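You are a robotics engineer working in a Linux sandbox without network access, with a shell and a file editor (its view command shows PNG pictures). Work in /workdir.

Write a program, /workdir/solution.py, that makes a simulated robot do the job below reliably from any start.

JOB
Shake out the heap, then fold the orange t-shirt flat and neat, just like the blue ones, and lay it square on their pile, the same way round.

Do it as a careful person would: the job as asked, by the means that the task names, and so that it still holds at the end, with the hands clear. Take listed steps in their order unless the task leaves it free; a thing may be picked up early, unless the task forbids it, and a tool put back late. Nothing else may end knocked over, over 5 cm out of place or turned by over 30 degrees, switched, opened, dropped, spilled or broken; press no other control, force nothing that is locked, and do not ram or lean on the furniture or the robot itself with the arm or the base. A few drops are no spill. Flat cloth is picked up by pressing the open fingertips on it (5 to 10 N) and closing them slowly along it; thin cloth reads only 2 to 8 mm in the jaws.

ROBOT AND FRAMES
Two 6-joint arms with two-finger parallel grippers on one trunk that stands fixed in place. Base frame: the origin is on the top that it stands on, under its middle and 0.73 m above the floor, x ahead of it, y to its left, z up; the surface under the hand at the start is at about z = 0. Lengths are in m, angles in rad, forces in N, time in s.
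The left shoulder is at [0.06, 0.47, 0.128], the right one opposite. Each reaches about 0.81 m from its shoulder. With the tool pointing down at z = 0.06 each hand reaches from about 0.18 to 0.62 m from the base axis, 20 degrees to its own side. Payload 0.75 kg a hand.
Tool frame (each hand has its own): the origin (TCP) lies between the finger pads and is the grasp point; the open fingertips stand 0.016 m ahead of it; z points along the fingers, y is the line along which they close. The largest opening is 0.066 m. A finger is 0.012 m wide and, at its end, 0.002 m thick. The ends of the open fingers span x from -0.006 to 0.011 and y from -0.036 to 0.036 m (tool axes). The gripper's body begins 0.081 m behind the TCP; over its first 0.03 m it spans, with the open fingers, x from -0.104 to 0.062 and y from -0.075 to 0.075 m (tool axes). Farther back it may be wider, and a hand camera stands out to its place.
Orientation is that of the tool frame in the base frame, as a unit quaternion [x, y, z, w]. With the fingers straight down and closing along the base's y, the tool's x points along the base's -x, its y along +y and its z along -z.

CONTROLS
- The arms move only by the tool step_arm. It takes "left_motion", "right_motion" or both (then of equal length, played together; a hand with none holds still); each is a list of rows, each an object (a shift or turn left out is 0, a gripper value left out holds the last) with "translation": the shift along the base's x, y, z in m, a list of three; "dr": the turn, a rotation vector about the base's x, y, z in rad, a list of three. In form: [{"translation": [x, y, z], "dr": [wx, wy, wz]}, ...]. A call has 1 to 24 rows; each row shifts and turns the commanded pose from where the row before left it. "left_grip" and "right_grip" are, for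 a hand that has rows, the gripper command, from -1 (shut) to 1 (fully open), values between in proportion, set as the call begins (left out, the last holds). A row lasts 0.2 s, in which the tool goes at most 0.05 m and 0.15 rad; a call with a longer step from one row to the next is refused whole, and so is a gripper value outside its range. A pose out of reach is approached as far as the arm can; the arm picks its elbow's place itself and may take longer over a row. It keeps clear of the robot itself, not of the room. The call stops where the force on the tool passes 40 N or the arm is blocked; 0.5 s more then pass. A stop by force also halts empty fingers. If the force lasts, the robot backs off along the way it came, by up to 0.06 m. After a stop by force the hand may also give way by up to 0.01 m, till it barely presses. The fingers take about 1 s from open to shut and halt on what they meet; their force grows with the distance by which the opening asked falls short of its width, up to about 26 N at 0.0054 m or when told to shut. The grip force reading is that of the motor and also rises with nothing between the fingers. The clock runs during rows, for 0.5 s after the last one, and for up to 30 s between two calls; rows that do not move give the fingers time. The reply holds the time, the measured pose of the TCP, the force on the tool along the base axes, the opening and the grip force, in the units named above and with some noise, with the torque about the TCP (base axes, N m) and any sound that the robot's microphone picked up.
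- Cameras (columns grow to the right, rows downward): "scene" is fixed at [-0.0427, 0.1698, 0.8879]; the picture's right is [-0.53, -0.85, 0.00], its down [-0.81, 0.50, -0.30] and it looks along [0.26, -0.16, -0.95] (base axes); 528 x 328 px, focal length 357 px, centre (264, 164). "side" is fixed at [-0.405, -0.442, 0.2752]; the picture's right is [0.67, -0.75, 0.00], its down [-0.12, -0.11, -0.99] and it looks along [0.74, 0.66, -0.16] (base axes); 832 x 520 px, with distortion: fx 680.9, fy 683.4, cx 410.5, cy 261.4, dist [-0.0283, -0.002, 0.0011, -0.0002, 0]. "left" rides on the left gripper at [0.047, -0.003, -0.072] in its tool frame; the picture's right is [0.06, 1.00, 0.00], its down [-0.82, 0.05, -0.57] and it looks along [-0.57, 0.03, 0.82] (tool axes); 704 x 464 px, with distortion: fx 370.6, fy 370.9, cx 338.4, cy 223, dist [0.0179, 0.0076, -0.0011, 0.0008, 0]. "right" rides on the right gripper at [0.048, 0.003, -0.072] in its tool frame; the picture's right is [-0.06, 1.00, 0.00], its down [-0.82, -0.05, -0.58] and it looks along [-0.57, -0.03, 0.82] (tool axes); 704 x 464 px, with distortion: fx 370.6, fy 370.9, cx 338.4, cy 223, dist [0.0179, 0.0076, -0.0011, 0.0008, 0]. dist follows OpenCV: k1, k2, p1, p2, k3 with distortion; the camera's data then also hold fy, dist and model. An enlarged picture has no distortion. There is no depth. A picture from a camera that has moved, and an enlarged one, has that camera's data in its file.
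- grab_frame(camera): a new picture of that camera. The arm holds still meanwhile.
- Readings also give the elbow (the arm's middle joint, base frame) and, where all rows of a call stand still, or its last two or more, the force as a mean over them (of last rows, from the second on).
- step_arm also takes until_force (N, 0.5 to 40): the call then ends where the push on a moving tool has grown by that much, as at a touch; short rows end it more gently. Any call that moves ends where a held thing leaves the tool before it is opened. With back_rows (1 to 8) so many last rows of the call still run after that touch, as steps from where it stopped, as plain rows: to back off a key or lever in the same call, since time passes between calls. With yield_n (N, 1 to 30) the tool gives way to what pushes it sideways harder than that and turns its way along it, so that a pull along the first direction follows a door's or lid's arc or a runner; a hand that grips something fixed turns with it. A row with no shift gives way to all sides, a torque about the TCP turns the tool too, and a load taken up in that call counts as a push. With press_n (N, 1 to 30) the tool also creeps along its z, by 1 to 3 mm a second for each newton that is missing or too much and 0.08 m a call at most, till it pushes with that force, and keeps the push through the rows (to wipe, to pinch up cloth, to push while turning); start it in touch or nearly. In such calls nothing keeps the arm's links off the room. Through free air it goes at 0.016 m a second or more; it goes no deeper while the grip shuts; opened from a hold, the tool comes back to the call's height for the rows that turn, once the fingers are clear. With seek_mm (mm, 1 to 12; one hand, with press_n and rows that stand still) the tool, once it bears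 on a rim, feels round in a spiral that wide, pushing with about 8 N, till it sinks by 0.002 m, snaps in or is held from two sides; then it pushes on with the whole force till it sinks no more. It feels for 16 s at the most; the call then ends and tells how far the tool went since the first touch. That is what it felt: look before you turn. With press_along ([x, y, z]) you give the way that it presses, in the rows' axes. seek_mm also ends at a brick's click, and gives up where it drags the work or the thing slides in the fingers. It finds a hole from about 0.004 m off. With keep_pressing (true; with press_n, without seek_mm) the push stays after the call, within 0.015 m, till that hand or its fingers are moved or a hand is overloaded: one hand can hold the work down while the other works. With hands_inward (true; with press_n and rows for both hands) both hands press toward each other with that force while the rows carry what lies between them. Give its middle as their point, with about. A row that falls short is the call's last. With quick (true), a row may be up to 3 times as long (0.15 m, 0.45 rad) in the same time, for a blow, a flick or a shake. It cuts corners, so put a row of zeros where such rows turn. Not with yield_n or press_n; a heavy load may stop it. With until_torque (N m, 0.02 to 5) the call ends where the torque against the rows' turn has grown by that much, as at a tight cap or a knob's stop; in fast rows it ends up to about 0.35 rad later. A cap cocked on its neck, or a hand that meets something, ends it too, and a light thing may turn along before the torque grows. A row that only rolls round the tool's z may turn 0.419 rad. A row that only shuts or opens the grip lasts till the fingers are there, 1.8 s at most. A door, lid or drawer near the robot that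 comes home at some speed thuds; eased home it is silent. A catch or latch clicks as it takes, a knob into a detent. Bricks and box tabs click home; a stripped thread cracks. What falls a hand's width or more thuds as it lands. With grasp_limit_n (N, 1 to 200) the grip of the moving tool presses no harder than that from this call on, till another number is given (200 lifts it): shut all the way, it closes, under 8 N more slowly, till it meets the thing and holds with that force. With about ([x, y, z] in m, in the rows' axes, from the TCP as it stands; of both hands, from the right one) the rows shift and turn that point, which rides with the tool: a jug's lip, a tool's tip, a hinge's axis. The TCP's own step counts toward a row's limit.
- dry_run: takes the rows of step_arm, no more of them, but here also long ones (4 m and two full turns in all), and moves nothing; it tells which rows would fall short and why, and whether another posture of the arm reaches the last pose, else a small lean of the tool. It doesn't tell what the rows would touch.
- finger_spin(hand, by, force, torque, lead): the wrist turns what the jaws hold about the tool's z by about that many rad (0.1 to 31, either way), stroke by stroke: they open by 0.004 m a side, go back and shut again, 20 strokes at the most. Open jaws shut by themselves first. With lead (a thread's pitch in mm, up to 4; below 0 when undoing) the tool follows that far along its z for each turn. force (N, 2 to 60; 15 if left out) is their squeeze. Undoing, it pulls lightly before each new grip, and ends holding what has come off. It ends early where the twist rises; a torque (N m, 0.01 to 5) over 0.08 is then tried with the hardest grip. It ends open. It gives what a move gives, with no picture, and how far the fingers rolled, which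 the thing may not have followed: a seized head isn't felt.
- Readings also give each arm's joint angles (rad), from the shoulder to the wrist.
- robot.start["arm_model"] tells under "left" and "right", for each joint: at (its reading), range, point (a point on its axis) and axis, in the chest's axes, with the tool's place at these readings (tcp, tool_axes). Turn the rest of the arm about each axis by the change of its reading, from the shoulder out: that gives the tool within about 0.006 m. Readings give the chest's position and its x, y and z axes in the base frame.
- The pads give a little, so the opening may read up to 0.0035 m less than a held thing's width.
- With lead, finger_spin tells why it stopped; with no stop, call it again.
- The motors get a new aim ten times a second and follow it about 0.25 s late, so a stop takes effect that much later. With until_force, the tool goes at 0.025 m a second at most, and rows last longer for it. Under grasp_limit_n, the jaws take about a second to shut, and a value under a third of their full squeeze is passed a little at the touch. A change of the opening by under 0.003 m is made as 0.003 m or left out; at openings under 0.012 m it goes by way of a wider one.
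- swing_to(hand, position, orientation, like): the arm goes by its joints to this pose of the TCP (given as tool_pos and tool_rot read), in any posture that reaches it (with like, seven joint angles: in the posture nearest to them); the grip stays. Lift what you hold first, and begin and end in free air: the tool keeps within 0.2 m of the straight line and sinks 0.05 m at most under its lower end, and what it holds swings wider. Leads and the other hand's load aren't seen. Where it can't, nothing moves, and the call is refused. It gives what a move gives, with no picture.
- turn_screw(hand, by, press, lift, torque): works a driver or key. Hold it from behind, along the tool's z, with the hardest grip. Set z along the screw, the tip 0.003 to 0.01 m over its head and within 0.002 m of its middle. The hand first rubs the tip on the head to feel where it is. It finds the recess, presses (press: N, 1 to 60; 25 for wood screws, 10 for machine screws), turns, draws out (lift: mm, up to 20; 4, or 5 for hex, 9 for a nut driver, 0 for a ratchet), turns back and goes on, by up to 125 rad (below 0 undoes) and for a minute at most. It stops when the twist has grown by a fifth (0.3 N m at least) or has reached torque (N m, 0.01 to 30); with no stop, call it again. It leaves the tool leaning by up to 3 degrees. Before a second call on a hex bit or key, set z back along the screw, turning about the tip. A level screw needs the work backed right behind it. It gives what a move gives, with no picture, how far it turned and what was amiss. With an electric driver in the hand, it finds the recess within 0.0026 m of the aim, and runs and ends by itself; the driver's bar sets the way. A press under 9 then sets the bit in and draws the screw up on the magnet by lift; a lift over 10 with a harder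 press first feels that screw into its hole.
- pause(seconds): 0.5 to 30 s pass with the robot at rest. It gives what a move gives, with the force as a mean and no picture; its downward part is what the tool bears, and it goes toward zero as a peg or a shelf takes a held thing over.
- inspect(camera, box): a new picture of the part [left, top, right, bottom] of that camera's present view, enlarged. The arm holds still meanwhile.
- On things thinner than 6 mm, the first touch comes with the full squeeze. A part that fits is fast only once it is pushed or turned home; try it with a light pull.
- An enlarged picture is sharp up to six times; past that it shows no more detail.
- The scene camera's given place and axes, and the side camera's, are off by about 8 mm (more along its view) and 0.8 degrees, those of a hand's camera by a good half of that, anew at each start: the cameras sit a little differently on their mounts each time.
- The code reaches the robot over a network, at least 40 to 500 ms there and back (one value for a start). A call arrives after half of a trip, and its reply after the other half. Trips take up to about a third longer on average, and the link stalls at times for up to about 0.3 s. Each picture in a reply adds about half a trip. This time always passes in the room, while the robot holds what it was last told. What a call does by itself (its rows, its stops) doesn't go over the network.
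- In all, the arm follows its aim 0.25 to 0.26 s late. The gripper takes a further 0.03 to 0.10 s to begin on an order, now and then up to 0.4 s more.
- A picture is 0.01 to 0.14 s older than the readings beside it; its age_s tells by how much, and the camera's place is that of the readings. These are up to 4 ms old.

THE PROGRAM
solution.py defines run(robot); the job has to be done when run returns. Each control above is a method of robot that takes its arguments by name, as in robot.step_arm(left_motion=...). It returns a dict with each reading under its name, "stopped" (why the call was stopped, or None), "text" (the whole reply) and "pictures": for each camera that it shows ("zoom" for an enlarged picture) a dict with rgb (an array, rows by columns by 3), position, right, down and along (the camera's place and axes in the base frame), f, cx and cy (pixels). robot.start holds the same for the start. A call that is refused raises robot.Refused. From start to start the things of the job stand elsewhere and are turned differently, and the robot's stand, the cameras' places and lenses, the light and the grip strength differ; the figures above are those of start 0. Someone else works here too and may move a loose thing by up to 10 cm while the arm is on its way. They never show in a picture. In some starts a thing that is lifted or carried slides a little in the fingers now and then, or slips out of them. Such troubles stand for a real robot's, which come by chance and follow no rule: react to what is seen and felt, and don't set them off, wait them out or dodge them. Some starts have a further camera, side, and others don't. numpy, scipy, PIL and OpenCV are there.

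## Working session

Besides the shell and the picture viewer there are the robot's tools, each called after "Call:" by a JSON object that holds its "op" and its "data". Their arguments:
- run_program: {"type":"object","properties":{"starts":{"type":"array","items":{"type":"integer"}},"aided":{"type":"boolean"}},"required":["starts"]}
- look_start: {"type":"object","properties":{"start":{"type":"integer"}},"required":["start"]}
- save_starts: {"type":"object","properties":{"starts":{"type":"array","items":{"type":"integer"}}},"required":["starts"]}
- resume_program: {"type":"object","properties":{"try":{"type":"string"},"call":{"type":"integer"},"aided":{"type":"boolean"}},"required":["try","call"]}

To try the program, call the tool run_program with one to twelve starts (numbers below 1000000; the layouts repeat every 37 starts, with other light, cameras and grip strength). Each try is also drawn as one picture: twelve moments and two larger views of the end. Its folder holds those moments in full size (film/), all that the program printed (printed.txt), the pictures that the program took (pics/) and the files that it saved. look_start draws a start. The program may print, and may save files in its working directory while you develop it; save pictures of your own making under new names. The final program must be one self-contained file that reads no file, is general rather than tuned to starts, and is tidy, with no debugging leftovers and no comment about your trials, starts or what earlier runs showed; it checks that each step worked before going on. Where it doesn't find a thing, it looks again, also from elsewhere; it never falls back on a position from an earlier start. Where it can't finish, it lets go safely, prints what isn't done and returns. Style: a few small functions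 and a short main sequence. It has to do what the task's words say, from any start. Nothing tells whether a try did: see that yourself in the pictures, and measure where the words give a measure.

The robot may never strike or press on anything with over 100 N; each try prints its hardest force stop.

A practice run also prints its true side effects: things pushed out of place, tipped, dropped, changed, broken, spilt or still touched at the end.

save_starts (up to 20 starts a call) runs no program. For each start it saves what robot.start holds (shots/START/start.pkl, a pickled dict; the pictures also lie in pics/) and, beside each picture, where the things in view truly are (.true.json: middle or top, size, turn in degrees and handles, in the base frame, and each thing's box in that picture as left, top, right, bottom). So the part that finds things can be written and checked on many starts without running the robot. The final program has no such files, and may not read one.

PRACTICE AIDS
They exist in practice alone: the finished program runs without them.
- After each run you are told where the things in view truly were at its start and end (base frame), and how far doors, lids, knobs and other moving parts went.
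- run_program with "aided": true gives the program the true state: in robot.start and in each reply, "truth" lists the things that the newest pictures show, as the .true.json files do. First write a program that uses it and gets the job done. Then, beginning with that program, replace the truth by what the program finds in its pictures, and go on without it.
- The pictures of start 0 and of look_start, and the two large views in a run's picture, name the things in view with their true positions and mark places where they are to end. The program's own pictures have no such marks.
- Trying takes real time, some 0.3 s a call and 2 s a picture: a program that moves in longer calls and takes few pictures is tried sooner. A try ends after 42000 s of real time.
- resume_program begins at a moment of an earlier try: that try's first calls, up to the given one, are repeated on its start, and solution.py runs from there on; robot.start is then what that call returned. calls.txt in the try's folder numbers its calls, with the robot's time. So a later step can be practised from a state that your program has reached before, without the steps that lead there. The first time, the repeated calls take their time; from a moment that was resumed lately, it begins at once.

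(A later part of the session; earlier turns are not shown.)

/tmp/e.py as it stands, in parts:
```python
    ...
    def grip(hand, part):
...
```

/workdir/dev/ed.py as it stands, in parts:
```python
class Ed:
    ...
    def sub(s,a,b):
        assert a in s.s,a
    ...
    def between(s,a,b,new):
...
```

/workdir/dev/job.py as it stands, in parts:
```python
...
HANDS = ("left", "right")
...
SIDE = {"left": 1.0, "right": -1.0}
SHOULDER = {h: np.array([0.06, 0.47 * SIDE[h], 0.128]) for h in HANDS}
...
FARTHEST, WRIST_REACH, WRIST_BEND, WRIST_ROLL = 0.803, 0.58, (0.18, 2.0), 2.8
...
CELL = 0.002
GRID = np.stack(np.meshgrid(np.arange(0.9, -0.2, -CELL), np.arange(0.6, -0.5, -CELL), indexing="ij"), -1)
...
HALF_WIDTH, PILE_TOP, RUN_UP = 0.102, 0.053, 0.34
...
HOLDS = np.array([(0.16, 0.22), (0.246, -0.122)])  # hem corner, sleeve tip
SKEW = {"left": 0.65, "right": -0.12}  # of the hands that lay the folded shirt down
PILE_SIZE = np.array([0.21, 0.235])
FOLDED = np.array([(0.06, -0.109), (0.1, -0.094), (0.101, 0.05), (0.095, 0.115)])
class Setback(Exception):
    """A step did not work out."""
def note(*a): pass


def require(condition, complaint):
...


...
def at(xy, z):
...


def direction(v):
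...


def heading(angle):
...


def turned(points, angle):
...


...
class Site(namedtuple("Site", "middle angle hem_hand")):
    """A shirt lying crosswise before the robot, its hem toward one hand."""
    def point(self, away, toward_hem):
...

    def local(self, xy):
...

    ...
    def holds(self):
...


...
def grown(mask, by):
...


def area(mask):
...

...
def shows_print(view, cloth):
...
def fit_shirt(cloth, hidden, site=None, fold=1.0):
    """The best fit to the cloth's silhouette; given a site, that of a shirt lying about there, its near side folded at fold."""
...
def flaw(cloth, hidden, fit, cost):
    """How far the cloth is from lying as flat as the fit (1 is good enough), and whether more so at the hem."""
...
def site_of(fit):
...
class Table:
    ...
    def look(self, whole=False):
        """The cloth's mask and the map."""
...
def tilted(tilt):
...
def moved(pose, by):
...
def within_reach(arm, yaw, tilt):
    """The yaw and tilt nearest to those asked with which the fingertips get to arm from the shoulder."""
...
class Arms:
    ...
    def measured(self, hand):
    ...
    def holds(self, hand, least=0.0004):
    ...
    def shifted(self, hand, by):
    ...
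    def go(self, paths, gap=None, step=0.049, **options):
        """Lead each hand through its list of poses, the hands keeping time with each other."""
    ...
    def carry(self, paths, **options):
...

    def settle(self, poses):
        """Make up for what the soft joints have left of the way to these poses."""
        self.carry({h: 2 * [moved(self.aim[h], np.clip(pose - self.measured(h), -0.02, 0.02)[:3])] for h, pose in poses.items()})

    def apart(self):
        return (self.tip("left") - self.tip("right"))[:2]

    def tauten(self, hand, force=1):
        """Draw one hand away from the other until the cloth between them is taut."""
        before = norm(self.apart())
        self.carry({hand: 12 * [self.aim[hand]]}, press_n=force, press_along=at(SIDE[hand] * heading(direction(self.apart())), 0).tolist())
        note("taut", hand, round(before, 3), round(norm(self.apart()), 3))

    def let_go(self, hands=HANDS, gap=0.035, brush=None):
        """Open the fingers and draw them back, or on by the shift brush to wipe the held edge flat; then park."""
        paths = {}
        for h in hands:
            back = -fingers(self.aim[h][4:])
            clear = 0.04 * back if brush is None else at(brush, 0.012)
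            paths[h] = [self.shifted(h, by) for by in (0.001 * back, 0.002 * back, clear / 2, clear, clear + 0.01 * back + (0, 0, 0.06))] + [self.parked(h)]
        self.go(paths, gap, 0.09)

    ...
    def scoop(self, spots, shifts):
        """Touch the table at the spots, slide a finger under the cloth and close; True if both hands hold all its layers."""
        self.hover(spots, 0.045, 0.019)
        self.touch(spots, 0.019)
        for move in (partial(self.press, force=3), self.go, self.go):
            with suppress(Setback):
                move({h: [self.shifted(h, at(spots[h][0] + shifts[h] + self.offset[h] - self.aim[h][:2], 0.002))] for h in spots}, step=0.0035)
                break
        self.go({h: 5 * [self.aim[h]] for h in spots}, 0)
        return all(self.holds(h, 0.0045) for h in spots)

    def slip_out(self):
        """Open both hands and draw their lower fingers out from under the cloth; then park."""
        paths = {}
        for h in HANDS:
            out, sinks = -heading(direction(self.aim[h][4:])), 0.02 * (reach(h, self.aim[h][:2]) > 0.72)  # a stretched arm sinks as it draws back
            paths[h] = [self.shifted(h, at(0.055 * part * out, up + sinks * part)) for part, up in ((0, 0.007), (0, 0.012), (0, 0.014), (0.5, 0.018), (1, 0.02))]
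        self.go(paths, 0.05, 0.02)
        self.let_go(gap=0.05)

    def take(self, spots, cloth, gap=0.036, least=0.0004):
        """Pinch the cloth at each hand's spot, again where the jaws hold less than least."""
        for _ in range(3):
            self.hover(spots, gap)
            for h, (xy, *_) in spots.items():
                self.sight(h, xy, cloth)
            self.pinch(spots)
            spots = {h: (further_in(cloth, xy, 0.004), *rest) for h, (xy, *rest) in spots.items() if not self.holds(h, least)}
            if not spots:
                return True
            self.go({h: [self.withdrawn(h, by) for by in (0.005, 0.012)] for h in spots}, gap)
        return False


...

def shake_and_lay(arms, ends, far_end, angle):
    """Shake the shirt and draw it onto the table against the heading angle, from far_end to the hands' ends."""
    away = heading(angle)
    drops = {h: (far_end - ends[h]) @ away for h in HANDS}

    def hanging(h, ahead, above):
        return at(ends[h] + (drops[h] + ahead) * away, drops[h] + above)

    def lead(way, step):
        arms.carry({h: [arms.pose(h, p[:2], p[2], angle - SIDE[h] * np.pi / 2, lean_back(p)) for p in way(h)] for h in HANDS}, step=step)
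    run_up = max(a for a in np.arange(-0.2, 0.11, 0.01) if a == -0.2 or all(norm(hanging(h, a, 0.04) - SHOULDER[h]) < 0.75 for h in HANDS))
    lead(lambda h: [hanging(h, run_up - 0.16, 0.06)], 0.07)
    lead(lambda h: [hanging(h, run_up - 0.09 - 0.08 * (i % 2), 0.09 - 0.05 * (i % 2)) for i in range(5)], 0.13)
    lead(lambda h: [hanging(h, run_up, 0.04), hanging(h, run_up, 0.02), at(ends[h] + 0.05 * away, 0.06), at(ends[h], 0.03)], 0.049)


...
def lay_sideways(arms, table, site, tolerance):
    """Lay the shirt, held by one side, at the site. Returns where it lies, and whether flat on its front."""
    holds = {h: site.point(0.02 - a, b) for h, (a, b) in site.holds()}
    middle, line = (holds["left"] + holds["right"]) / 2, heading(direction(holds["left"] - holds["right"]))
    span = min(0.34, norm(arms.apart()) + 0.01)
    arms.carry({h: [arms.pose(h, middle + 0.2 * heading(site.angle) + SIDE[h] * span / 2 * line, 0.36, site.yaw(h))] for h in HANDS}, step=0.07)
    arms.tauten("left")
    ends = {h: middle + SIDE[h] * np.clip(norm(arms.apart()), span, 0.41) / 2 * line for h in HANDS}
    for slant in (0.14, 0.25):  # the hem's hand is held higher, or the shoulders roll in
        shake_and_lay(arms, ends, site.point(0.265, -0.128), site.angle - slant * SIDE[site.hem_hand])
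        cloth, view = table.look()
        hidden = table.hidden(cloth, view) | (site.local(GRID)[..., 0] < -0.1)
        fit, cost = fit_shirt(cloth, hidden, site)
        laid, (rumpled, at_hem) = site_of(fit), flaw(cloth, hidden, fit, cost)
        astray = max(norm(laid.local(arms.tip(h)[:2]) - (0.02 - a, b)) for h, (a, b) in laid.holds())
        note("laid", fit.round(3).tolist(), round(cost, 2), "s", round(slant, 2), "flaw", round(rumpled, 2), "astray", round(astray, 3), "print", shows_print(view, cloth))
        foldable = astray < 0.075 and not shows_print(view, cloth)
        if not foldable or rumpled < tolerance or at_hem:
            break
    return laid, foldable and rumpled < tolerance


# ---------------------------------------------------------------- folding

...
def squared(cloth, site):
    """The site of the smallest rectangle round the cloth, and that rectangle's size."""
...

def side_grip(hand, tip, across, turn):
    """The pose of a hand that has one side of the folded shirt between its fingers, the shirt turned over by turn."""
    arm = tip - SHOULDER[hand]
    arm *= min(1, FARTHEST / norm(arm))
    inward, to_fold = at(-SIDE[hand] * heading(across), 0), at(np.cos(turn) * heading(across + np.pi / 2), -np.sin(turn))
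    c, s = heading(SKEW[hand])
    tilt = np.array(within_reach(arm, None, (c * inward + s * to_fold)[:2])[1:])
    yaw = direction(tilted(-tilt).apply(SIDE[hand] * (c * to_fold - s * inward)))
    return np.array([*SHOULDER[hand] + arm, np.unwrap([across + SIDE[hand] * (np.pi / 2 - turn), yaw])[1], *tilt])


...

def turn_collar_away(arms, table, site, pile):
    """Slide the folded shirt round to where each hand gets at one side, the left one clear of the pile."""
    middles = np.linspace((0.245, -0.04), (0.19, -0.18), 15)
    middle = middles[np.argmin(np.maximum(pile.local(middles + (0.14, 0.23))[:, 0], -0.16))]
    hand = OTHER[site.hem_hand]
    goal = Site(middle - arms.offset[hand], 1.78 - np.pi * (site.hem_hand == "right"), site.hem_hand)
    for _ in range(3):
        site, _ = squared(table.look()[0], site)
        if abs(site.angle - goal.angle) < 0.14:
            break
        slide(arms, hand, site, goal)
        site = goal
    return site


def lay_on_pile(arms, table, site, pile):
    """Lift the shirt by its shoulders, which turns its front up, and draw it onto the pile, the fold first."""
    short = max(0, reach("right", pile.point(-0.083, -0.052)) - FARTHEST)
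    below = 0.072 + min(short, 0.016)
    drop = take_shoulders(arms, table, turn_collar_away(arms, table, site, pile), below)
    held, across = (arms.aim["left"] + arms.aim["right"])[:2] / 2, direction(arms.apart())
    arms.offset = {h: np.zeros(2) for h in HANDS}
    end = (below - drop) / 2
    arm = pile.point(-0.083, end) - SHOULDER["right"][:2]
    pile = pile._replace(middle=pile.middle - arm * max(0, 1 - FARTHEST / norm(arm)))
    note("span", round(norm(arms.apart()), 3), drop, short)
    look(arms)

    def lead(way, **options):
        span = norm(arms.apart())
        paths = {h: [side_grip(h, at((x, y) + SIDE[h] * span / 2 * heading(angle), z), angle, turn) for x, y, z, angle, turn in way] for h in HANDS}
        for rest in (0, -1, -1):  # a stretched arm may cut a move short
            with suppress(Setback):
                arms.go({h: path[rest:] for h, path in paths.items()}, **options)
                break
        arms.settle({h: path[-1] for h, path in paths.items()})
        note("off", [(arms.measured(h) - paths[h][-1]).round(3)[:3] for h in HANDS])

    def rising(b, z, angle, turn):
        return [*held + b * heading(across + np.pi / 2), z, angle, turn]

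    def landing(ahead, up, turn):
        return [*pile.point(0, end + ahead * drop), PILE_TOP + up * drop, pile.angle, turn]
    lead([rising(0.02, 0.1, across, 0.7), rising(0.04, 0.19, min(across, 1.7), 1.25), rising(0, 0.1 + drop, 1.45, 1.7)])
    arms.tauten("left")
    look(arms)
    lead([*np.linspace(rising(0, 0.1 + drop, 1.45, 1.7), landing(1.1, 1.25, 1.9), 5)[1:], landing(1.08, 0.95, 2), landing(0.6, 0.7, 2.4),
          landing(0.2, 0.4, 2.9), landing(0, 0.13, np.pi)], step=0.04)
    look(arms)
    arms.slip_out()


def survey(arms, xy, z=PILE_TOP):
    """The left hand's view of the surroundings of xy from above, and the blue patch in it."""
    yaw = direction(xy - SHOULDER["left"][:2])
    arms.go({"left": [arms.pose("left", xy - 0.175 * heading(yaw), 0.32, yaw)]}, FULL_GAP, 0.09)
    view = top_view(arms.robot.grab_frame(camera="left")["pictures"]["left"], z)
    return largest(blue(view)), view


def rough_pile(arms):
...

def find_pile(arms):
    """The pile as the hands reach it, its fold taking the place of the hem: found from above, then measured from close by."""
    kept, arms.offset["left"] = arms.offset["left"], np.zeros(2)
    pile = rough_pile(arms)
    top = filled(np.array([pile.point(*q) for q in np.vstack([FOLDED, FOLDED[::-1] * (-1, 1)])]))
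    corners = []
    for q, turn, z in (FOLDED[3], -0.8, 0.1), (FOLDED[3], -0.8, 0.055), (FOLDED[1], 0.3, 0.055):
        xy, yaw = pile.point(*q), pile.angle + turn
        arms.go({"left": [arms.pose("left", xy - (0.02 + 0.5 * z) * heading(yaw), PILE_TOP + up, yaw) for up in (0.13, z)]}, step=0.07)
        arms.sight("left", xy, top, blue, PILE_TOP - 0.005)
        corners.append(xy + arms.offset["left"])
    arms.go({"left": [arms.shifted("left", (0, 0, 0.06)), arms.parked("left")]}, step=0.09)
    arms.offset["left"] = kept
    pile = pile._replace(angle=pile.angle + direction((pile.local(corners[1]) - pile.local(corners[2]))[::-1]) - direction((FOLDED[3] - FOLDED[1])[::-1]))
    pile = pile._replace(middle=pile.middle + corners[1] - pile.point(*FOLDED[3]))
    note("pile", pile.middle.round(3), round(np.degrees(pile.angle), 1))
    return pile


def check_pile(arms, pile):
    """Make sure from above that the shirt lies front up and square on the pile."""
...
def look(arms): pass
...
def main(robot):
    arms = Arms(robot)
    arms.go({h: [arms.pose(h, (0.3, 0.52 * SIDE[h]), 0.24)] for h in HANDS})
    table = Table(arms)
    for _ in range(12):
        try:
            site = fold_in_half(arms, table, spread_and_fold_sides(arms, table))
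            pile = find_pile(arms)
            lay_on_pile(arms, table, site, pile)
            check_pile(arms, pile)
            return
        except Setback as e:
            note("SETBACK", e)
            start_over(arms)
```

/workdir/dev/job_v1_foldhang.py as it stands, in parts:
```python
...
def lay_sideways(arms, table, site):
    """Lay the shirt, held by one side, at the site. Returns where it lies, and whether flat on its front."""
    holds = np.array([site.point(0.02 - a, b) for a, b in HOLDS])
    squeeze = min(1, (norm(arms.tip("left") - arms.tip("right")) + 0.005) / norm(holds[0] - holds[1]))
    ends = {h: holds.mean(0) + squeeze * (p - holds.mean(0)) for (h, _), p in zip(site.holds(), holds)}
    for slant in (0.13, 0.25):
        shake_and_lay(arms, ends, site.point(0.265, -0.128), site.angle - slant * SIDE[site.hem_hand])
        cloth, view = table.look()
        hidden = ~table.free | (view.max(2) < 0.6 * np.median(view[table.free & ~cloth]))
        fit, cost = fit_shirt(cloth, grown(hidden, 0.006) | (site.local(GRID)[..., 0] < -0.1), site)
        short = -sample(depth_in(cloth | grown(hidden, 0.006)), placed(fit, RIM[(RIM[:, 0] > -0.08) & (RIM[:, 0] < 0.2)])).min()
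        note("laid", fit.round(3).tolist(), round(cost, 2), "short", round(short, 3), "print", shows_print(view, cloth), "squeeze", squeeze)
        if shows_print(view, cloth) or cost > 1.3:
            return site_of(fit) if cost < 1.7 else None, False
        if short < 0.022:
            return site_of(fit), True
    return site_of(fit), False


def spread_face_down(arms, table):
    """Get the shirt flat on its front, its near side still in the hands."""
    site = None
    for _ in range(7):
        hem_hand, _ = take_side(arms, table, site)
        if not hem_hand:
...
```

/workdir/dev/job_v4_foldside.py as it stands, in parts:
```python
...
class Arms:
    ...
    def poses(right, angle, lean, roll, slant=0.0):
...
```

```bash
cd /workdir && cat dev/pk.py; cat dev/fake.py | head -70; cat dev/ed.py; python3 - <<'E'
import sys,json,glob,re; sys.path.insert(0,'dev')
from job import *
np.set_printoptions(precision=1,suppress=True,linewidth=200)
for r in sorted(glob.glob('runs/04[1-2]_*')):
    for l in open(r+'/log.txt'):
        if 'TRUTH' in l: t=json.loads(l.split('TRUTH')[1])
        if l.startswith('packet'):
            v=[float(x) for x in re.findall(r'-?\d+\.?\d*',l)]
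            s=Site(np.array(v[:2]),v[2]%np.pi,'left')
            c=100*s.local(np.array(t['corners'])[:,:2]); o=100*s.local(np.array(t['own_corners'])[:,:2]); k=100*s.local(np.array(t['neck'][:2]))
            print(r[5:],v[3:5],'b corners',np.sort(c[:,1]),'own',o.round(1).tolist(),'neck',k,t['top_z']); break
E
```

```text
"""pk.py GLOB: truth in the strip's / packet's own axes (cm) at each logged stage"""
import sys,json,glob,re; sys.path.insert(0,'/workdir/dev')
from job import *
for r in sorted(sum([glob.glob('/workdir/runs/'+g) for g in sys.argv[1].split(',')],[])):
    for l in open(r+'/log.txt'):
        if 'TRUTH' in l: t=json.loads(l.split('TRUTH')[1])
        if l.startswith(('strip','pile','packet','span 0.1','DONE')):
            C=np.array(t['corners']); c=np.array(t['own_corners']); k=np.array(t['neck']); o=np.argsort(-norm(C[:,:2]-k[:2],axis=1)); m=C[o[:2],:2].mean(0); u=C[o[2:],:2].mean(0)-m; u/=norm(u)
            f=lambda p:'(%5.1f %5.1f %3.1f)'%(100*np.cross(np.r_[u,0],np.r_[p[:2]-m,0])[2],100*(p[:2]-m)@u,100*p[2])
            print('%-3s%-7s'%(r.split('start')[1],l.split()[0]),'hem',f(c[0]),f(c[1]),'slv',f(c[2]),f(c[3]),'neck',f(k),'ends',f(C[o[2]]),f(C[o[3]]),'w %.1f top %.1f'%(100*norm(C[o[0]]-C[o[1]]),100*t['top_z']))
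"""Kinematic stand-in with a scripted cloth, only to catch coding errors before a slow run."""
import glob, pickle, json, sys, os, numpy as np, cv2, time
sys.path.insert(0,'/workdir/dev')
from scipy.spatial.transform import Rotation as R
import job, viz
from job import *
def ik(h,p,r):
    w=np.array(p)-r.apply([0,0,0.2])-SHOULDER[h]; b=np.arctan2(w[1],w[0]); d=norm(w)
    f=np.arctan2(np.hypot(*w[:2]),w[2])+np.arccos(min(1,d/0.606)); z=(R.from_euler('ZY',[b,f]).inv()*r).apply([0,0,1])
    return d,np.arccos(z[2]),np.arctan2(z[1],z[0]),np.hypot(*w[:2])
class Fake:
    class Refused(Exception): pass
    def __init__(s,n):
        s.start=pickle.load(open(f'/workdir/shots/{n}/start.pkl','rb')); s.s=dict(s.start); s.s['text']=''; s.warn=[]; s.trace={h:[] for h in HANDS}
        k=sorted(glob.glob(f'/workdir/keep/*_start{n}/002_scene.png')); v=top_view(viz.load(k[0]) if k else s.start['pictures']['scene']); s.cloth=largest(orange(v)&(GRID[...,0]>-0.03))
        s.bg=cv2.inpaint(v,grown(s.cloth,0.03).astype('u1'),5,cv2.INPAINT_NS); s.bg[~grown(v.any(2),-0.004)]=110; s.v=v
    def step_arm(s,**k):
        s.s=dict(s.s); m=3 if k.get('quick') else 1; ns=set()
        for h in HANDS:
            rows=k.get(h+'_motion')
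            if rows is None: assert h+'_grip' not in k; continue
            assert 1<=len(rows)<=24; ns.add(len(rows)); json.dumps(k)
            for r in rows:
                d,w=np.array(r.get('translation',[0,0,0])),np.array(r.get('dr',[0,0,0.]))
                assert norm(d)<=0.05*m and norm(w)<=0.15*m,(d,w)
                p=s.s[h+'_tool_pos']=(s.s[h+'_tool_pos']+d).round(5).tolist(); rot=R.from_rotvec(w)*R.from_quat(s.s[h+'_tool_rot']); s.s[h+'_tool_rot']=rot.as_quat().tolist()
                dd,pitch,roll,rad=ik(h,p,rot); s.trace[h].append(p); s.roll(h,p,rot)
                if not(0.15<dd<0.602 and pitch<2.15 and (abs(roll)<1.7 and pitch>0.15 or abs(np.sin(roll))*pitch<0.03) and rad>0.04): s.warn.append((s.s['time_s'],h[0],np.round([dd,pitch,roll,rad],2).tolist(),np.round(p,2).tolist()))
            if h+'_grip' in k:
                assert -1<=k[h+'_grip']<=1; s.s[h+'_finger_gap']=max(0.005,(k[h+'_grip']+1)*0.033); s.s[h+'_gripper_force']=26 if k[h+'_grip']==-1 else 0
        assert len(ns)==1; s.s['time_s']=round(s.s['time_s']+0.75+0.2*ns.pop(),1); return s.s
    def roll(s,h,p,r):
        w=np.array(p)-r.apply([0,0,0.2])-SHOULDER[h]; b=np.arctan2(w[1],w[0])
        f=np.arctan2(np.hypot(*w[:2]),w[2])+np.arccos(min(1,norm(w)/0.606)); a,pitch,c=(R.from_euler('ZY',[b,f]).inv()*r).as_euler('ZYZ')
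        if pitch<0.1 or abs(a)>2.5: c+=a
        q=np.unwrap([s.s[h+'_joint angles'][6],-SIDE[h]*c])[1]; s.s[h+'_joint angles']=[-SIDE[h]*b,0,0,0,0,0,q]
        if abs(q)>2.97: s.warn.append((s.s['time_s'],h[0],'ROLL',round(q,2)))
    def grab_frame(s,camera):
        p=dict(s.start['pictures'][camera])
        if camera in HANDS:
            r=R.from_quat(s.s[camera+'_tool_rot'])*R.from_quat(s.start[camera+'_tool_rot']).inv()
            p['position']=s.s[camera+'_tool_pos']+r.apply(p['position']-s.start[camera+'_tool_pos'])
            for a in('right','down','along'): p[a]=r.apply(p[a])
        H,W=p['rgb'].shape[:2]; u,v=np.meshgrid(np.arange(W)+.5,np.arange(H)+.5)
        d=((u-p['cx'])/p['f'])[...,None]*p['right']+((v-p['cy'])/p['f'])[...,None]*p['down']+p['along']
        P=(p['position']+d*((0.005-p['position'][2])/np.minimum(d[...,2:],-1e-3)))[...,:2]-((0.012,-0.008) if camera in HANDS else 0)
        t=s.bg.copy(); t[s.cloth]=(200,100,50); c=((GRID[0,0]-P)/CELL).astype('f4')
        p['rgb']=cv2.remap(t,c[...,1],c[...,0],cv2.INTER_LINEAR,borderMode=cv2.BORDER_REPLICATE); return {'pictures':{camera:p}}
def F(arms): return arms.robot.__dict__.get("r",arms.robot)
def after(name,fn):
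    f=getattr(job,name)
    def w(*a,**k): r=f(*a,**k); fn(*a,**k); return r
    setattr(job,name,w)
def flat(site,rho): 
    th=site.angle+(0 if site.hem_hand=='left' else np.pi); return fit_depth(np.array([*site.middle,th,np.pi if site.hem_hand=='left' else 0,rho]),GRID)>0
def trailed(arms,h,middle,length): F(arms).cloth=norm((GRID-(middle,-0.08))/(0.07,0.43*length),axis=2)<1
def laid(arms,ends,far,angle):
    fr=sys._getframe(2)
    if fr.f_code.co_name=='lay_sideways': F(arms).cloth=flat(fr.f_locals['site'],0.3); return
    H,S=np.array([0.158,0.218]),np.array([-0.25,-0.12]); hh=HANDS[F(arms).variant]; a,b=arms.tip(hh)[:2],arms.tip(OTHER[hh])[:2]
    if hh=='right': H,S=H*(-1,1),S*(-1,1)
    th=direction(b-a)-direction(S-H); n=heading(direction(S-H)+np.pi/2); n*=np.sign(n[1])
    F(arms).cloth=fit_depth(np.array([*(a-turned(H,th)),th,direction(n),n@H]),GRID)>0; F(arms).D=F(arms).cloth
def folded(arms,table,site,sign,w=0): F(arms).cloth=flat(site,0.1)&((GRID-site.middle)@heading(site.angle)<(0.1 if sign>0 else 1)); F(arms).site=site
def slid(arms,hand,site,goal,b=0):
    q=goal.local(GRID); F(arms).cloth=(abs(q[...,0])<0.1)&(abs(q[...,1])<(0.235 if b else 0.122))
after('slide',slid); after('trail',trailed); after('shake_and_lay',laid); after('fold_side',folded)
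job.check_pile=lambda a,p:None
if __name__=='__main__':
    ims=[];L=[]
class Ed:
    def __init__(s,p='/workdir/dev/job.py'): s.p=p; s.s=open(p).read()
    def sub(s,a,b):
        assert a in s.s,a
        s.s=s.s.replace(a,b)
    def between(s,a,b,new):
        i=s.s.index(a); j=s.s.index(b,i+1) if b else len(s.s); s.s=s.s[:i]+new+s.s[j:]
    def __enter__(s): return s
    def __exit__(s,t,*a):
        if t is None: open(s.p,'w').write(s.s)
041_start0 [0.215, 0.258] b corners [-10.   -8.8  13.4  14. ] own [[-8.1, -10.8], [3.4, -7.5], [-7.7, 2.1], [3.1, 5.8]] neck [ 1.8 -7.8] 0.044
041_start10 [0.221, 0.239] b corners [-13.3 -10.3   9.9  10.2] own [[-2.6, -11.6], [6.2, -11.6], [-1.3, 0.2], [4.4, -1.1]] neck [ -0.9 -11.7] 0.046
041_start15 [0.214, 0.243] b corners [-10.   -7.7  12.2  12.3] own [[-4.3, -10.1], [5.3, -10.6], [-4.8, -0.4], [3.9, -1.3]] neck [ 2.5 -9.9] 0.043
041_start18 [0.227, 0.258] b corners [-11.5 -11.1  10.5  10.7] own [[-3.9, -6.4], [7.2, -8.6], [-4.7, -0.2], [-0.5, -3.2]] neck [  0.3 -12.4] 0.051
041_start2 [0.229, 0.241] b corners [-12.4 -12.2   8.    9.3] own [[-2.5, -12.7], [7.4, -12.5], [1.8, -1.4], [1.9, -4.6]] neck [  0.4 -13.3] 0.045
041_start20 [0.219, 0.244] b corners [-9.9 -9.1 11.1 11.6] own [[-5.8, -10.9], [4.5, -11.1], [-2.2, -2.3], [-1.9, -5.2]] neck [ -0.8 -10.8] 0.041
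041_start24 [0.21, 0.244] b corners [-8.5 -8.1 12.2 12.7] own [[-5.1, -9.5], [5.0, -8.9], [-2.6, -1.3], [2.3, 0.1]] neck [ 2.6 -9.7] 0.041
041_start3 [0.22, 0.24] b corners [-9.1 -9.  12.1 12.8] own [[-8.0, -9.6], [3.2, -10.0], [-5.2, 1.7], [5.5, 1.4]] neck [ 0.8 -8.3] 0.043
041_start7 [0.207, 0.251] b corners [-11.4 -10.7  10.9  11.5] own [[-8.9, -10.1], [3.2, -11.1], [-2.1, -0.1], [-0.5, -1.3]] neck [ 1.8 -9.3] 0.041
042_start1 [0.211, 0.272] b corners [-11.4  -9.6  13.9  14.1] own [[-3.7, -5.8], [4.9, -6.0], [-3.9, 2.9], [-0.7, 0.4]] neck [ -2.9 -10.2] 0.04
042_start10 [0.215, 0.248] b corners [-11.7 -11.4  10.1  10.3] own [[-2.4, -11.3], [4.7, -11.6], [-4.6, -3.9], [3.3, -3.1]] neck [  2.2 -12.3] 0.047
042_start11 [0.213, 0.251] b corners [-12.   -9.1  11.1  13.1] own [[-3.9, -10.5], [6.1, -12.0], [-2.4, 0.7], [5.7, 0.0]] neck [-1.5 -9.4] 0.045
042_start13 [0.216, 0.258] b corners [-9.6 -8.9 12.  12.4] own [[-0.8, -9.3], [8.4, -8.5], [-1.9, -2.2], [3.4, -1.7]] neck [  2.2 -10.8] 0.047
042_start16 [0.212, 0.25] b corners [-12.8 -10.6  10.5  10.8] own [[-2.9, -11.2], [6.2, -9.9], [-1.4, -0.1], [0.6, 0.8]] neck [ -1.5 -11.5] 0.043
042_start26 [0.207, 0.258] b corners [-9.7 -9.4 11.9 12.8] own [[-5.8, -9.6], [1.6, -8.1], [0.6, 1.8], [-3.8, -1.4]] neck [ -3.2 -10.9] 0.043
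042_start4 [0.223, 0.268] b corners [-12.  -12.    9.8  11.1] own [[-3.3, -8.5], [2.5, -10.3], [-2.6, -4.3], [6.2, -0.4]] neck [  1.1 -13.5] 0.042
042_start5 [0.218, 0.258] b corners [-10.2  -9.6  11.9  12. ] own [[-5.5, -7.5], [2.1, -6.9], [-2.1, -2.5], [3.1, -1.5]] neck [ -2.  -11.5] 0.042
```

```bash
cd /workdir && python3 - <<'E'
import sys,json,glob,re; sys.path.insert(0,'dev')
from job import *
np.set_printoptions(precision=1,suppress=True,linewidth=200)
for r in sorted(glob.glob('runs/04[1-2]_*')):
    off={}; hist={'left':[],'right':[]}
    for l in open(r+'/log.txt'):
        if 'TRUTH' in l: t=json.loads(l.split('TRUTH')[1])
        if l.startswith('sight'):
            v=[float(x) for x in re.findall(r'-?\d+\.?\d*',l)]; off[l.split()[1]]=np.array(v[2:4]); hist[l.split()[1]].append(v[2:4])
        if l.startswith('way'): O=dict(off); M={h:np.median(hist[h],0) for h in HANDS}
        if l.startswith('packet'):
            v=[float(x) for x in re.findall(r'-?\d+\.?\d*',l)]
            s=Site(np.array(v[:2]),v[2]%np.pi,'left')
            e=np.array(t['centre'][:2])-s.middle
            print(r[5:],'true',100*turned(e,-s.angle),'L',100*turned(O['left']-e,-s.angle),'R',100*turned(O['right']-e,-s.angle),' median L',100*turned(M['left']-e,-s.angle),'R',100*turned(M['right']-e,-s.angle)); break
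E
tail -25 dev/fake.py
```

```text
041_start0 true [-1.   3.7] L [-1.1 -1.8] R [-0.8 -1.6]  median L [-0.4 -1.1] R [-0.2 -1.7]
041_start10 true [ 0.4 -0.2] L [-0.2 -1.7] R [-0.6 -1.2]  median L [-0.5 -1.3] R [-0.2 -1.4]
041_start15 true [1.1 2.1] L [-0.8 -1.3] R [-0.5 -1.1]  median L [-1.1 -1.1] R [-0.4 -1.4]
041_start18 true [-0.9  0.7] L [-0.4 -1.6] R [ 0.1 -1.2]  median L [-0.6 -1.8] R [-0.6 -1. ]
041_start2 true [ 0.5 -1.3] L [-0.7 -1. ] R [-0.9 -1. ]  median L [-0.4 -1.1] R [-0.8 -1.1]
041_start20 true [0.2 0.8] L [-0.6 -1. ] R [-0.4 -1.6]  median L [-0.8 -0.4] R [-0.6 -2. ]
041_start24 true [1.1 2.4] L [-0.4 -1.3] R [-0.5 -0.8]  median L [ 0.3 -0.9] R [-0.2 -1.5]
041_start3 true [0.2 3. ] L [-0.6 -1.8] R [ 0.1 -1.8]  median L [-0.8 -1.9] R [-0.5 -2.2]
041_start7 true [0.1 1.4] L [-0.8 -1.3] R [-0.4 -2.5]  median L [ 0.5 -0.9] R [ 0.3 -1.7]
042_start1 true [-1.   3.2] L [ 0.1 -0.1] R [-0.9 -1.5]  median L [ 0.8 -0.2] R [-0.2 -2.3]
042_start10 true [ 0.9 -0.3] L [-0.7 -1.3] R [-0.1 -1.2]  median L [-0.8 -0.9] R [-0.3 -1.4]
042_start11 true [-0.3  1.6] L [-0.3 -1.5] R [-0.7 -0.8]  median L [-0.7 -1.1] R [-0.5 -1.2]
042_start13 true [2.5 1.9] L [-0.5 -2.1] R [ 1.2 -0.9]  median L [-0.5 -1.1] R [ 1.3 -0.7]
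042_start16 true [1.  0.5] L [-0.7 -0.5] R [ 0.1 -0.8]  median L [-0.7 -0.3] R [-0.6 -0.3]
042_start26 true [-2.   1.8] L [-0.6  0.6] R [ 1.3 -2.2]  median L [-1.1 -0.1] R [ 2.  -2.4]
042_start4 true [ 1. -0.] L [ 0.1 -2.1] R [-0.6 -2.7]  median L [-0.1 -2. ] R [-0.6 -2.7]
042_start5 true [-0.9  1.5] L [-0.3 -1. ] R [-0.8 -1. ]  median L [-0.6 -1. ] R [-0.4 -1.6]
def trailed(arms,h,middle,length): F(arms).cloth=norm((GRID-(middle,-0.08))/(0.07,0.43*length),axis=2)<1
def laid(arms,ends,far,angle):
    fr=sys._getframe(2)
    if fr.f_code.co_name=='lay_sideways': F(arms).cloth=flat(fr.f_locals['site'],0.3); return
    H,S=np.array([0.158,0.218]),np.array([-0.25,-0.12]); hh=HANDS[F(arms).variant]; a,b=arms.tip(hh)[:2],arms.tip(OTHER[hh])[:2]
    if hh=='right': H,S=H*(-1,1),S*(-1,1)
    th=direction(b-a)-direction(S-H); n=heading(direction(S-H)+np.pi/2); n*=np.sign(n[1])
    F(arms).cloth=fit_depth(np.array([*(a-turned(H,th)),th,direction(n),n@H]),GRID)>0; F(arms).D=F(arms).cloth
def folded(arms,table,site,sign,w=0): F(arms).cloth=flat(site,0.1)&((GRID-site.middle)@heading(site.angle)<(0.1 if sign>0 else 1)); F(arms).site=site
def slid(arms,hand,site,goal,b=0):
    q=goal.local(GRID); F(arms).cloth=(abs(q[...,0])<0.1)&(abs(q[...,1])<(0.235 if b else 0.122))
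after('slide',slid); after('trail',trailed); after('shake_and_lay',laid); after('fold_side',folded)
job.check_pile=lambda a,p:None
if __name__=='__main__':
    ims=[];L=[]
    for i,n in enumerate(sys.argv[1:]):
        log=[]; job.note=lambda *a:log.append(' '.join(map(str,a)))
        f=Fake(int(n.rstrip('lr'))); f.site=Site(np.zeros(2),0,'left'); f.variant=int(n[-1]=='r'); t=time.time(); job.main(f)
        print(n,'t',f.s['time_s'],'cpu',round(time.time()-t),[l for l in log if l.startswith(('SETBACK','site '+HANDS[f.variant]))],len(f.warn),list({w[0]:w for w in f.warn}.values())[:4])
        open('/tmp/fake.log','w').write('\n'.join(log))
        o=f.v[:,:,::-1].copy()
        for m,c in((f.D,(255,0,255)),(flat(f.site,0.3),(0,255,0))): o[m&~ndimage.binary_erosion(m,iterations=2)]=c
        for h,c in zip(HANDS,((255,255,0),(0,255,255))): cv2.polylines(o,[cells(np.array(f.trace[h])[:,:2])[:,::-1].copy()],False,c,1)
        ims.append(o[110:500]);L.append(n)
    viz.sheet(ims,4,'/workdir/pics/m0.png',size=(385,273),labels=L)
```

```bash
cd /workdir && cp dev/job.py dev/job_v14_042.py && PYTHONPATH=dev python3 - <<'E'
from ed import Ed
with Ed() as e:
    e.between('    def settle(self, poses):','    def let_go(','''    def settle(self, poses):
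        """Make up for what the soft joints have left of the way to these poses."""
        for _ in range(4):
            rest = {h: np.clip(pose - self.measured(h), -0.02, 0.02)[:3] for h, pose in poses.items()}
            if np.abs(list(rest.values())).max() < 0.004:
                break
            self.go({h: 2 * [moved(self.aim[h], rest[h])] for h in poses})

    def apart(self):
        return (self.tip("left") - self.tip("right"))[:2]

    def tauten(self):
        """Lift the hands a little and draw them apart until the cloth between them is taut."""
        across = heading(direction(self.apart()))
        self.go({h: [moved(self.aim[h], at(0.01 * SIDE[h] * across, 0.025))] for h in HANDS}, step=0.015)
        self.go({"left": 20 * [self.aim["left"]]}, press_n=TENSION, press_along=at(across, 0).tolist())

''')
    e.between('''        self.go({h: 5 * [self.aim[h]] for h in spots}, 0)''','    def take(self','''        self.go({h: 5 * [self.aim[h]] for h in spots}, 0)
        if all(self.holds(h, 0.0045) for h in spots):
            with suppress(Setback):
                self.tauten()
        return all(self.holds(h, 0.0045) for h in spots)

    def slip_out(self, hand, z):
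        """Bring the hand to the height z, open it and draw its lower finger out from under the cloth; then park."""
        self.settle({hand: moved(self.measured(hand), (0, 0, z - self.tip(hand)[2]))})
        out = -heading(direction(self.aim[hand][4:]))
        self.go({hand: [self.shifted(hand, at(way * out, up)) for way, up in ((0, 0.002), (0, 0.004), (0, 0.005), (0.055, 0.012))]}, 0.04, 0.02)
        self.let_go([hand], 0.04)

''')
    e.sub('PILE_SIZE = np','TENSION = 5\nPILE_SIZE = np')
    e.sub('def shake_and_lay(arms, ends, far_end, angle):','def shake_and_lay(arms, ends, far_end, angle, slack=0.0):')
    e.sub('return at(ends[h] + (drops[h] + ahead) * away, drops[h] + above)','return at(ends[h] + turned(np.array([drops[h] + ahead, -SIDE[h] * slack / 2]), angle), drops[h] + above)')
    e.between('''    holds = {h: site.point(0.02 - a, b) for h, (a, b) in site.holds()}
    middle, line''','# ---------------------------------------------------------------- folding','''    holds = np.array([site.point(0.02 - a, b) for a, b in HOLDS])
    squeeze = min(0.345, norm(arms.apart()) + 0.02) / norm(holds[0] - holds[1])
    ends = {h: holds.mean(0) + squeeze * (p - holds.mean(0)) for (h, _), p in zip(site.holds(), holds)}
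    for slant in (0.15, 0.25):  # the hem's hand is held higher, or the shoulders roll in
        shake_and_lay(arms, ends, site.point(0.265, -0.128), site.angle - slant * SIDE[site.hem_hand], 0.015)
        laid, foldable, rumpled, at_hem = as_laid(arms, table, site, slant)
        if not foldable or rumpled < tolerance or at_hem:
            break
    return laid, foldable and rumpled < tolerance


def as_laid(arms, table, site, tag):
    cloth, view = table.look()
    hidden = table.hidden(cloth, view) | (site.local(GRID)[..., 0] < -0.1)
    fit, cost = fit_shirt(cloth, hidden, site)
    laid, (rumpled, at_hem) = site_of(fit), flaw(cloth, hidden, fit, cost)
    astray = max(norm(laid.local(arms.tip(h)[:2]) - (0.02 - a, b)) for h, (a, b) in laid.holds())
    note("laid", fit.round(3).tolist(), round(cost, 2), "s", tag, "flaw", round(rumpled, 2), "astray", round(astray, 3), "print", shows_print(view, cloth), "apart", round(norm(arms.apart()), 3))
    return laid, astray < 0.075 and not shows_print(view, cloth), rumpled, at_hem


''')
    e.between('def side_grip(','def turn_collar_away','''def side_grip(hand, middle, across, turn, grip=(0, 0)):
    """The pose of a hand that has one side of the folded shirt between its fingers, the shirt turned over by turn.

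    The fingertips are at grip (outward, toward the fold) from middle."""
    inward, to_fold = at(-SIDE[hand] * heading(across), 0), at(np.cos(turn) * heading(across + np.pi / 2), -np.sin(turn))
    tip, (c, s) = middle - grip[0] * inward + grip[1] * to_fold, heading(SKEW[hand])
    tilt = np.array(within_reach(tip - SHOULDER[hand], None, (c * inward + s * to_fold)[:2])[1:])
    yaw = direction(tilted(-tilt).apply(SIDE[hand] * (c * to_fold - s * inward)))
    return np.array([*tip, np.unwrap([across + SIDE[hand] * (np.pi / 2 - turn), yaw])[1], *tilt])


def drop_from(arms, hand, cloth, view, site, planned):
    """The length of the folded shirt from the fingertip that lies on it to its fold."""
    tip, ahead = arms.tip(hand)[:2], heading(direction(arms.aim[hand][4:]))
    finger = GRID[grown(grown(cloth, 0.03), -0.034) & ~cloth & view.any(2) & (norm(GRID - tip, axis=2) < 0.045)]
    if len(finger) < 10:
        return planned
    seen = site.local(finger[np.argsort(finger @ ahead)[-10:]].mean(0))
    a, b = site.local(GRID[cloth]).T
    fold = np.percentile(b[np.argsort(abs(a - 0.7 * seen[0]))[:1500]], 99) + CELL
    note("finger", hand, seen.round(3), site.local(tip).round(3), round(fold, 3), "drop", round(fold - seen[1], 3), round(planned, 3))
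    return np.clip(fold - seen[1], planned - 0.03, planned + 0.03)


def take_shoulders(arms, table, site):
    """Slip a finger under each side of the folded shirt, just short of its hem. Returns its length and each hand's drop."""
    for _ in range(3):
        cloth, _ = table.look()
        site, size = squared(cloth, site)
        note("packet", site.middle.round(3), round(site.angle, 3), size.round(3), "fill", round(area(cloth) / size.prod(), 2))
        require(all(abs(size - (0.22, 0.255)) < 0.03), "the shirt is not folded to the size of the others")
        across, spots = site.angle % np.pi, {}
        b = np.clip(2 * size[1] - 0.45, 0.056, 0.09) - size[1] / 2
        row = GRID[cloth & (abs(site.local(GRID)[..., 1] - b) < 0.01)]
        for h in HANDS:
            edge = row[np.argmax(SIDE[h] * row @ heading(across))]
            xy = site.point(site.local(edge)[0], b) + SIDE[h] * 0.012 * heading(across)
            _, _, _, yaw, *tilt = side_grip(h, at(xy, 0.02), across, 0)
            spots[h] = xy, yaw, tilt
        if arms.scoop(spots, {h: -SIDE[h] * 0.052 * heading(across) for h in HANDS}):
            cloth, view = table.look()
            return size[1], {h: drop_from(arms, h, cloth, view, site, size[1] / 2 - b) for h in HANDS}
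        for h in sorted(HANDS, key=arms.holds):
            arms.slip_out(h, 0.03)
    raise Setback("the folded shirt could not be picked up")


''')
    e.between('def lay_on_pile(','def survey(','''def lay_on_pile(arms, table, site, pile):
    """Lift the shirt by its shoulders, which turns its front up, and draw it onto the pile, the fold first."""
    length, drops = take_shoulders(arms, table, turn_collar_away(arms, table, site, pile))
    arms.offset = {h: np.zeros(2) for h in HANDS}
    drop, uneven = (drops["left"] + drops["right"]) / 2, np.arcsin((drops["right"] - drops["left"]) / norm(arms.apart()))
    held, across = (arms.tip("left") + arms.tip("right"))[:2] / 2, direction(arms.apart()) - uneven
    grips = {h: (norm(arms.apart()) / 2 - 0.002) * heading(SIDE[h] * uneven) for h in HANDS}
    note("span", round(norm(arms.apart()), 3), round(drop, 3), round(uneven, 2))
    look(arms)

    def both(x, y, z, *turns):
        arm = side_grip("right", (x, y, z), *turns, grips["right"])[:3] - SHOULDER["right"]
        middle = (x, y, z) - at(arm, 0) * max(0, 1 - FARTHEST / norm(arm))
        return [side_grip(h, middle, *turns, grips[h]) for h in HANDS]

    def lead(way):
        paths = dict(zip(HANDS, zip(*(both(*w) for w in way))))
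        arms.carry(paths, step=0.04)
        return {h: path[-1] for h, path in paths.items()}

    def rising(b, z, angle, turn):
        return [*held + b * heading(across + np.pi / 2), z, angle, turn]

    def landing(ahead, up, turn):
        return [*pile.point(0, length / 2 + (ahead - 1) * drop), PILE_TOP + up * drop, pile.angle, turn]
    lead([rising(0.02, 0.1, across, 0.7), rising(0.04, 0.19, min(across, 1.7), 1.25), rising(0, 0.1 + drop, 1.45, 1.7)])
    look(arms)
    arms.settle(lead(np.linspace(rising(0, 0.1 + drop, 1.45, 1.7), landing(1.1, 1.2, 1.9), 5)[1:]))
    arms.settle(lead([landing(1.08, 0.95, 2), landing(0.6, 0.7, 2.4), landing(0.2, 0.4, 2.9), landing(0, 0.14, np.pi)]))
    look(arms)
    arms.slip_out("right", PILE_TOP + 0.038)
    *middle, angle, turn = landing(0, 0.16, np.pi)
    end = side_grip("left", middle, angle, turn, grips["left"])
    if norm(end[:2] - arms.tip("left")[:2]) > 0.01:  # the right hand did not reach all the way
        arms.carry({"left": [moved(end, (0, 0, 0.01))]}, step=0.01)
        arms.settle({"left": end})
    arms.slip_out("left", PILE_TOP + 0.038)


''')
    e.sub('''def find_pile(arms):
    """The pile as the hands reach it, its fold taking the place of the hem: found from above, then measured from close by."""
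    kept, arms.offset["left"] = arms.offset["left"], np.zeros(2)
    pile = rough_pile(arms)''','''def find_pile(arms):
    """The pile, its fold taking the place of the hem: as it is seen from above, and as measured from close by."""
    kept, arms.offset["left"] = arms.offset["left"], np.zeros(2)
    seen = pile = rough_pile(arms)''')
    e.sub('''round(np.degrees(pile.angle), 1))
    return pile''','''round(np.degrees(pile.angle), 1), "seen", seen.middle.round(3), round(seen.angle, 3))
    return seen, pile''')
    e.sub('''            pile = find_pile(arms)
            lay_on_pile(arms, table, site, pile)
            check_pile(arms, pile)''','''            seen, pile = find_pile(arms)
            lay_on_pile(arms, table, site, pile)
            check_pile(arms, seen)''')
E
grep -h '!!' runs/04[12]_*/log.txt | sed 's/.*!!//' | sed -E 's/[0-9]+\.[0-9]+/X/g; s/row [0-9]+/row N/' | sort | uniq -c | sort -rn | head -20; grep '!!' runs/041_start20/log.txt | cut -c1-420
```

```text
      6  right hand out of reach, approached as far as the arm can: row N (row 1: joint 2 at its end (1 is at the shoulder); short by X m and X rad)
      4  right hand out of reach, approached as far as the arm can: row N (row 1: the arm would meet the robot's body; short by X m and X rad)
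      3  right hand out of reach, approached as far as the arm can: row N (row 8: the arm is stretched; short by X m and X rad)
      3  right hand out of reach, approached as far as the arm can: row N (row 1: the arm would meet the other arm; short by X m and X rad)
      2  stopped in row N (right hand): the force on the tool passed its limit at 46 N (the readings are from after the stop); the commanded pose is now the measured one
      2  stopped in row N (left hand): the held thing left the tool; the commanded pose is now the measured one
      1  stopped in row N (right hand): the force on the tool passed its limit at 58 N (the readings are from after the stop); the commanded pose is now the measured one
      1  stopped in row N (right hand): the force on the tool passed its limit at 56 N (the readings are from after the stop); the commanded pose is now the measured one
      1  stopped in row N (right hand): the force on the tool passed its limit at 55 N (the readings are from after the stop); the commanded pose is now the measured one
      1  stopped in row N (right hand): the force on the tool passed its limit at 53 N (the readings are from after the stop); the commanded pose is now the measured one
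      1  stopped in row N (right hand): the force on the tool passed its limit at 52 N (the readings are from after the stop); the commanded pose is now the measured one
      1  stopped in row N (right hand): the force on the tool passed its limit at 44 N (the readings are from after the stop); the commanded pose is now the measured one
      1  stopped in row N (right hand): the force on the tool passed its limit at 43 N (the readings are from after the stop); the commanded pose is now the measured one
      1  stopped in row N (right hand): the force on the tool passed its limit at 40 N (the readings are from after the stop); the commanded pose is now the measured one
      1  stopped in row N (left hand): the force on the tool passed its limit at 47 N (the readings are from after the stop); the commanded pose is now the measured one
      1  stopped in row N (left hand): the force on the tool passed its limit at 44 N (the readings are from after the stop) (hand on the other arm); the commanded pose is now the measured one
      1  right hand out of reach, approached as far as the arm can: row N (row 9: joint 2 at its end (1 is at the shoulder); short by X m and X rad)
      1  right hand out of reach, approached as far as the arm can: row N (row 4: the arm is stretched; short by X m and X rad)
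      1  right hand out of reach, approached as far as the arm can: row N (row 3: the arm is stretched; short by X m and X rad)
      1  right hand out of reach, approached as far as the arm can: row N (row 2: the arm would meet the other arm; short by X m and X rad)
62 step_arm left=7 press_n=6 w=1866 t=122.5 L[0.1061, 0.0147, 0.0215] F[0.2, -5.5, 17.6] q=-0.0 n=0 g=0.0398 !! left hand out of reach, approached as far as the arm can: row 4 (row 4: the arm would meet the robot's body; short by 0.0 m and 0.0 rad)
148 step_arm left=13 right=13 w=3534 t=283.1 L[0.6329, 0.2971, 0.1512] F[1.3, 0.0, 2.1] q=0.1 n=24 g=0.0068 R[0.5151, 0.1804, 0.1414] F[-9.0, -9.4, 1.7] q=-1.2 n=21 g=0.0068 !! right hand out of reach, approached as far as the arm can: row 9 (row 9: joint 2 at its end (1 is at the shoulder); short by 0.009 m and 0.052 rad)
149 step_arm left=22 right=22 w=3568 t=284.6 L[0.6338, 0.2992, 0.2478] F[19.9, 0.4, 2.9] q=0.1 n=24 g=0.0068 R[0.5137, 0.1804, 0.2206] F[-1.4, -4.1, 0.1] q=-1.1 n=20 g=0.0065 !! right hand out of reach, approached as far as the arm can: row 3 (row 3: the arm is stretched; short by 0.032 m and 0.052 rad)
159 step_arm right=18 right_grip=0.21 quick=True w=3626 t=303.4 R[0.5446, 0.0008, 0.1831] F[-4.4, -4.9, 0.1] q=0.2 n=0 g=0.0394 !! right hand out of reach, approached as far as the arm can: row 8 (row 8: the arm is stretched; short by 0.048 m and 0.052 rad)
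169 step_arm right=18 right_grip=0.21 quick=True w=3644 t=321.7 R[0.5265, -0.0325, 0.1945] F[-0.9, -0.3, 2.6] q=0.3 n=0 g=0.0394 !! right hand out of reach, approached as far as the arm can: row 8 (row 8: the arm is stretched; short by 0.061 m and 0.087 rad)
179 step_arm right=18 right_grip=0.21 quick=True w=3660 t=339.9 R[0.5184, -0.0249, 0.1839] F[-1.0, -1.0, 2.5] q=0.4 n=0 g=0.0394 !! right hand out of reach, approached as far as the arm can: row 8 (row 8: the arm is stretched; short by 0.061 m and 0.087 rad)
```

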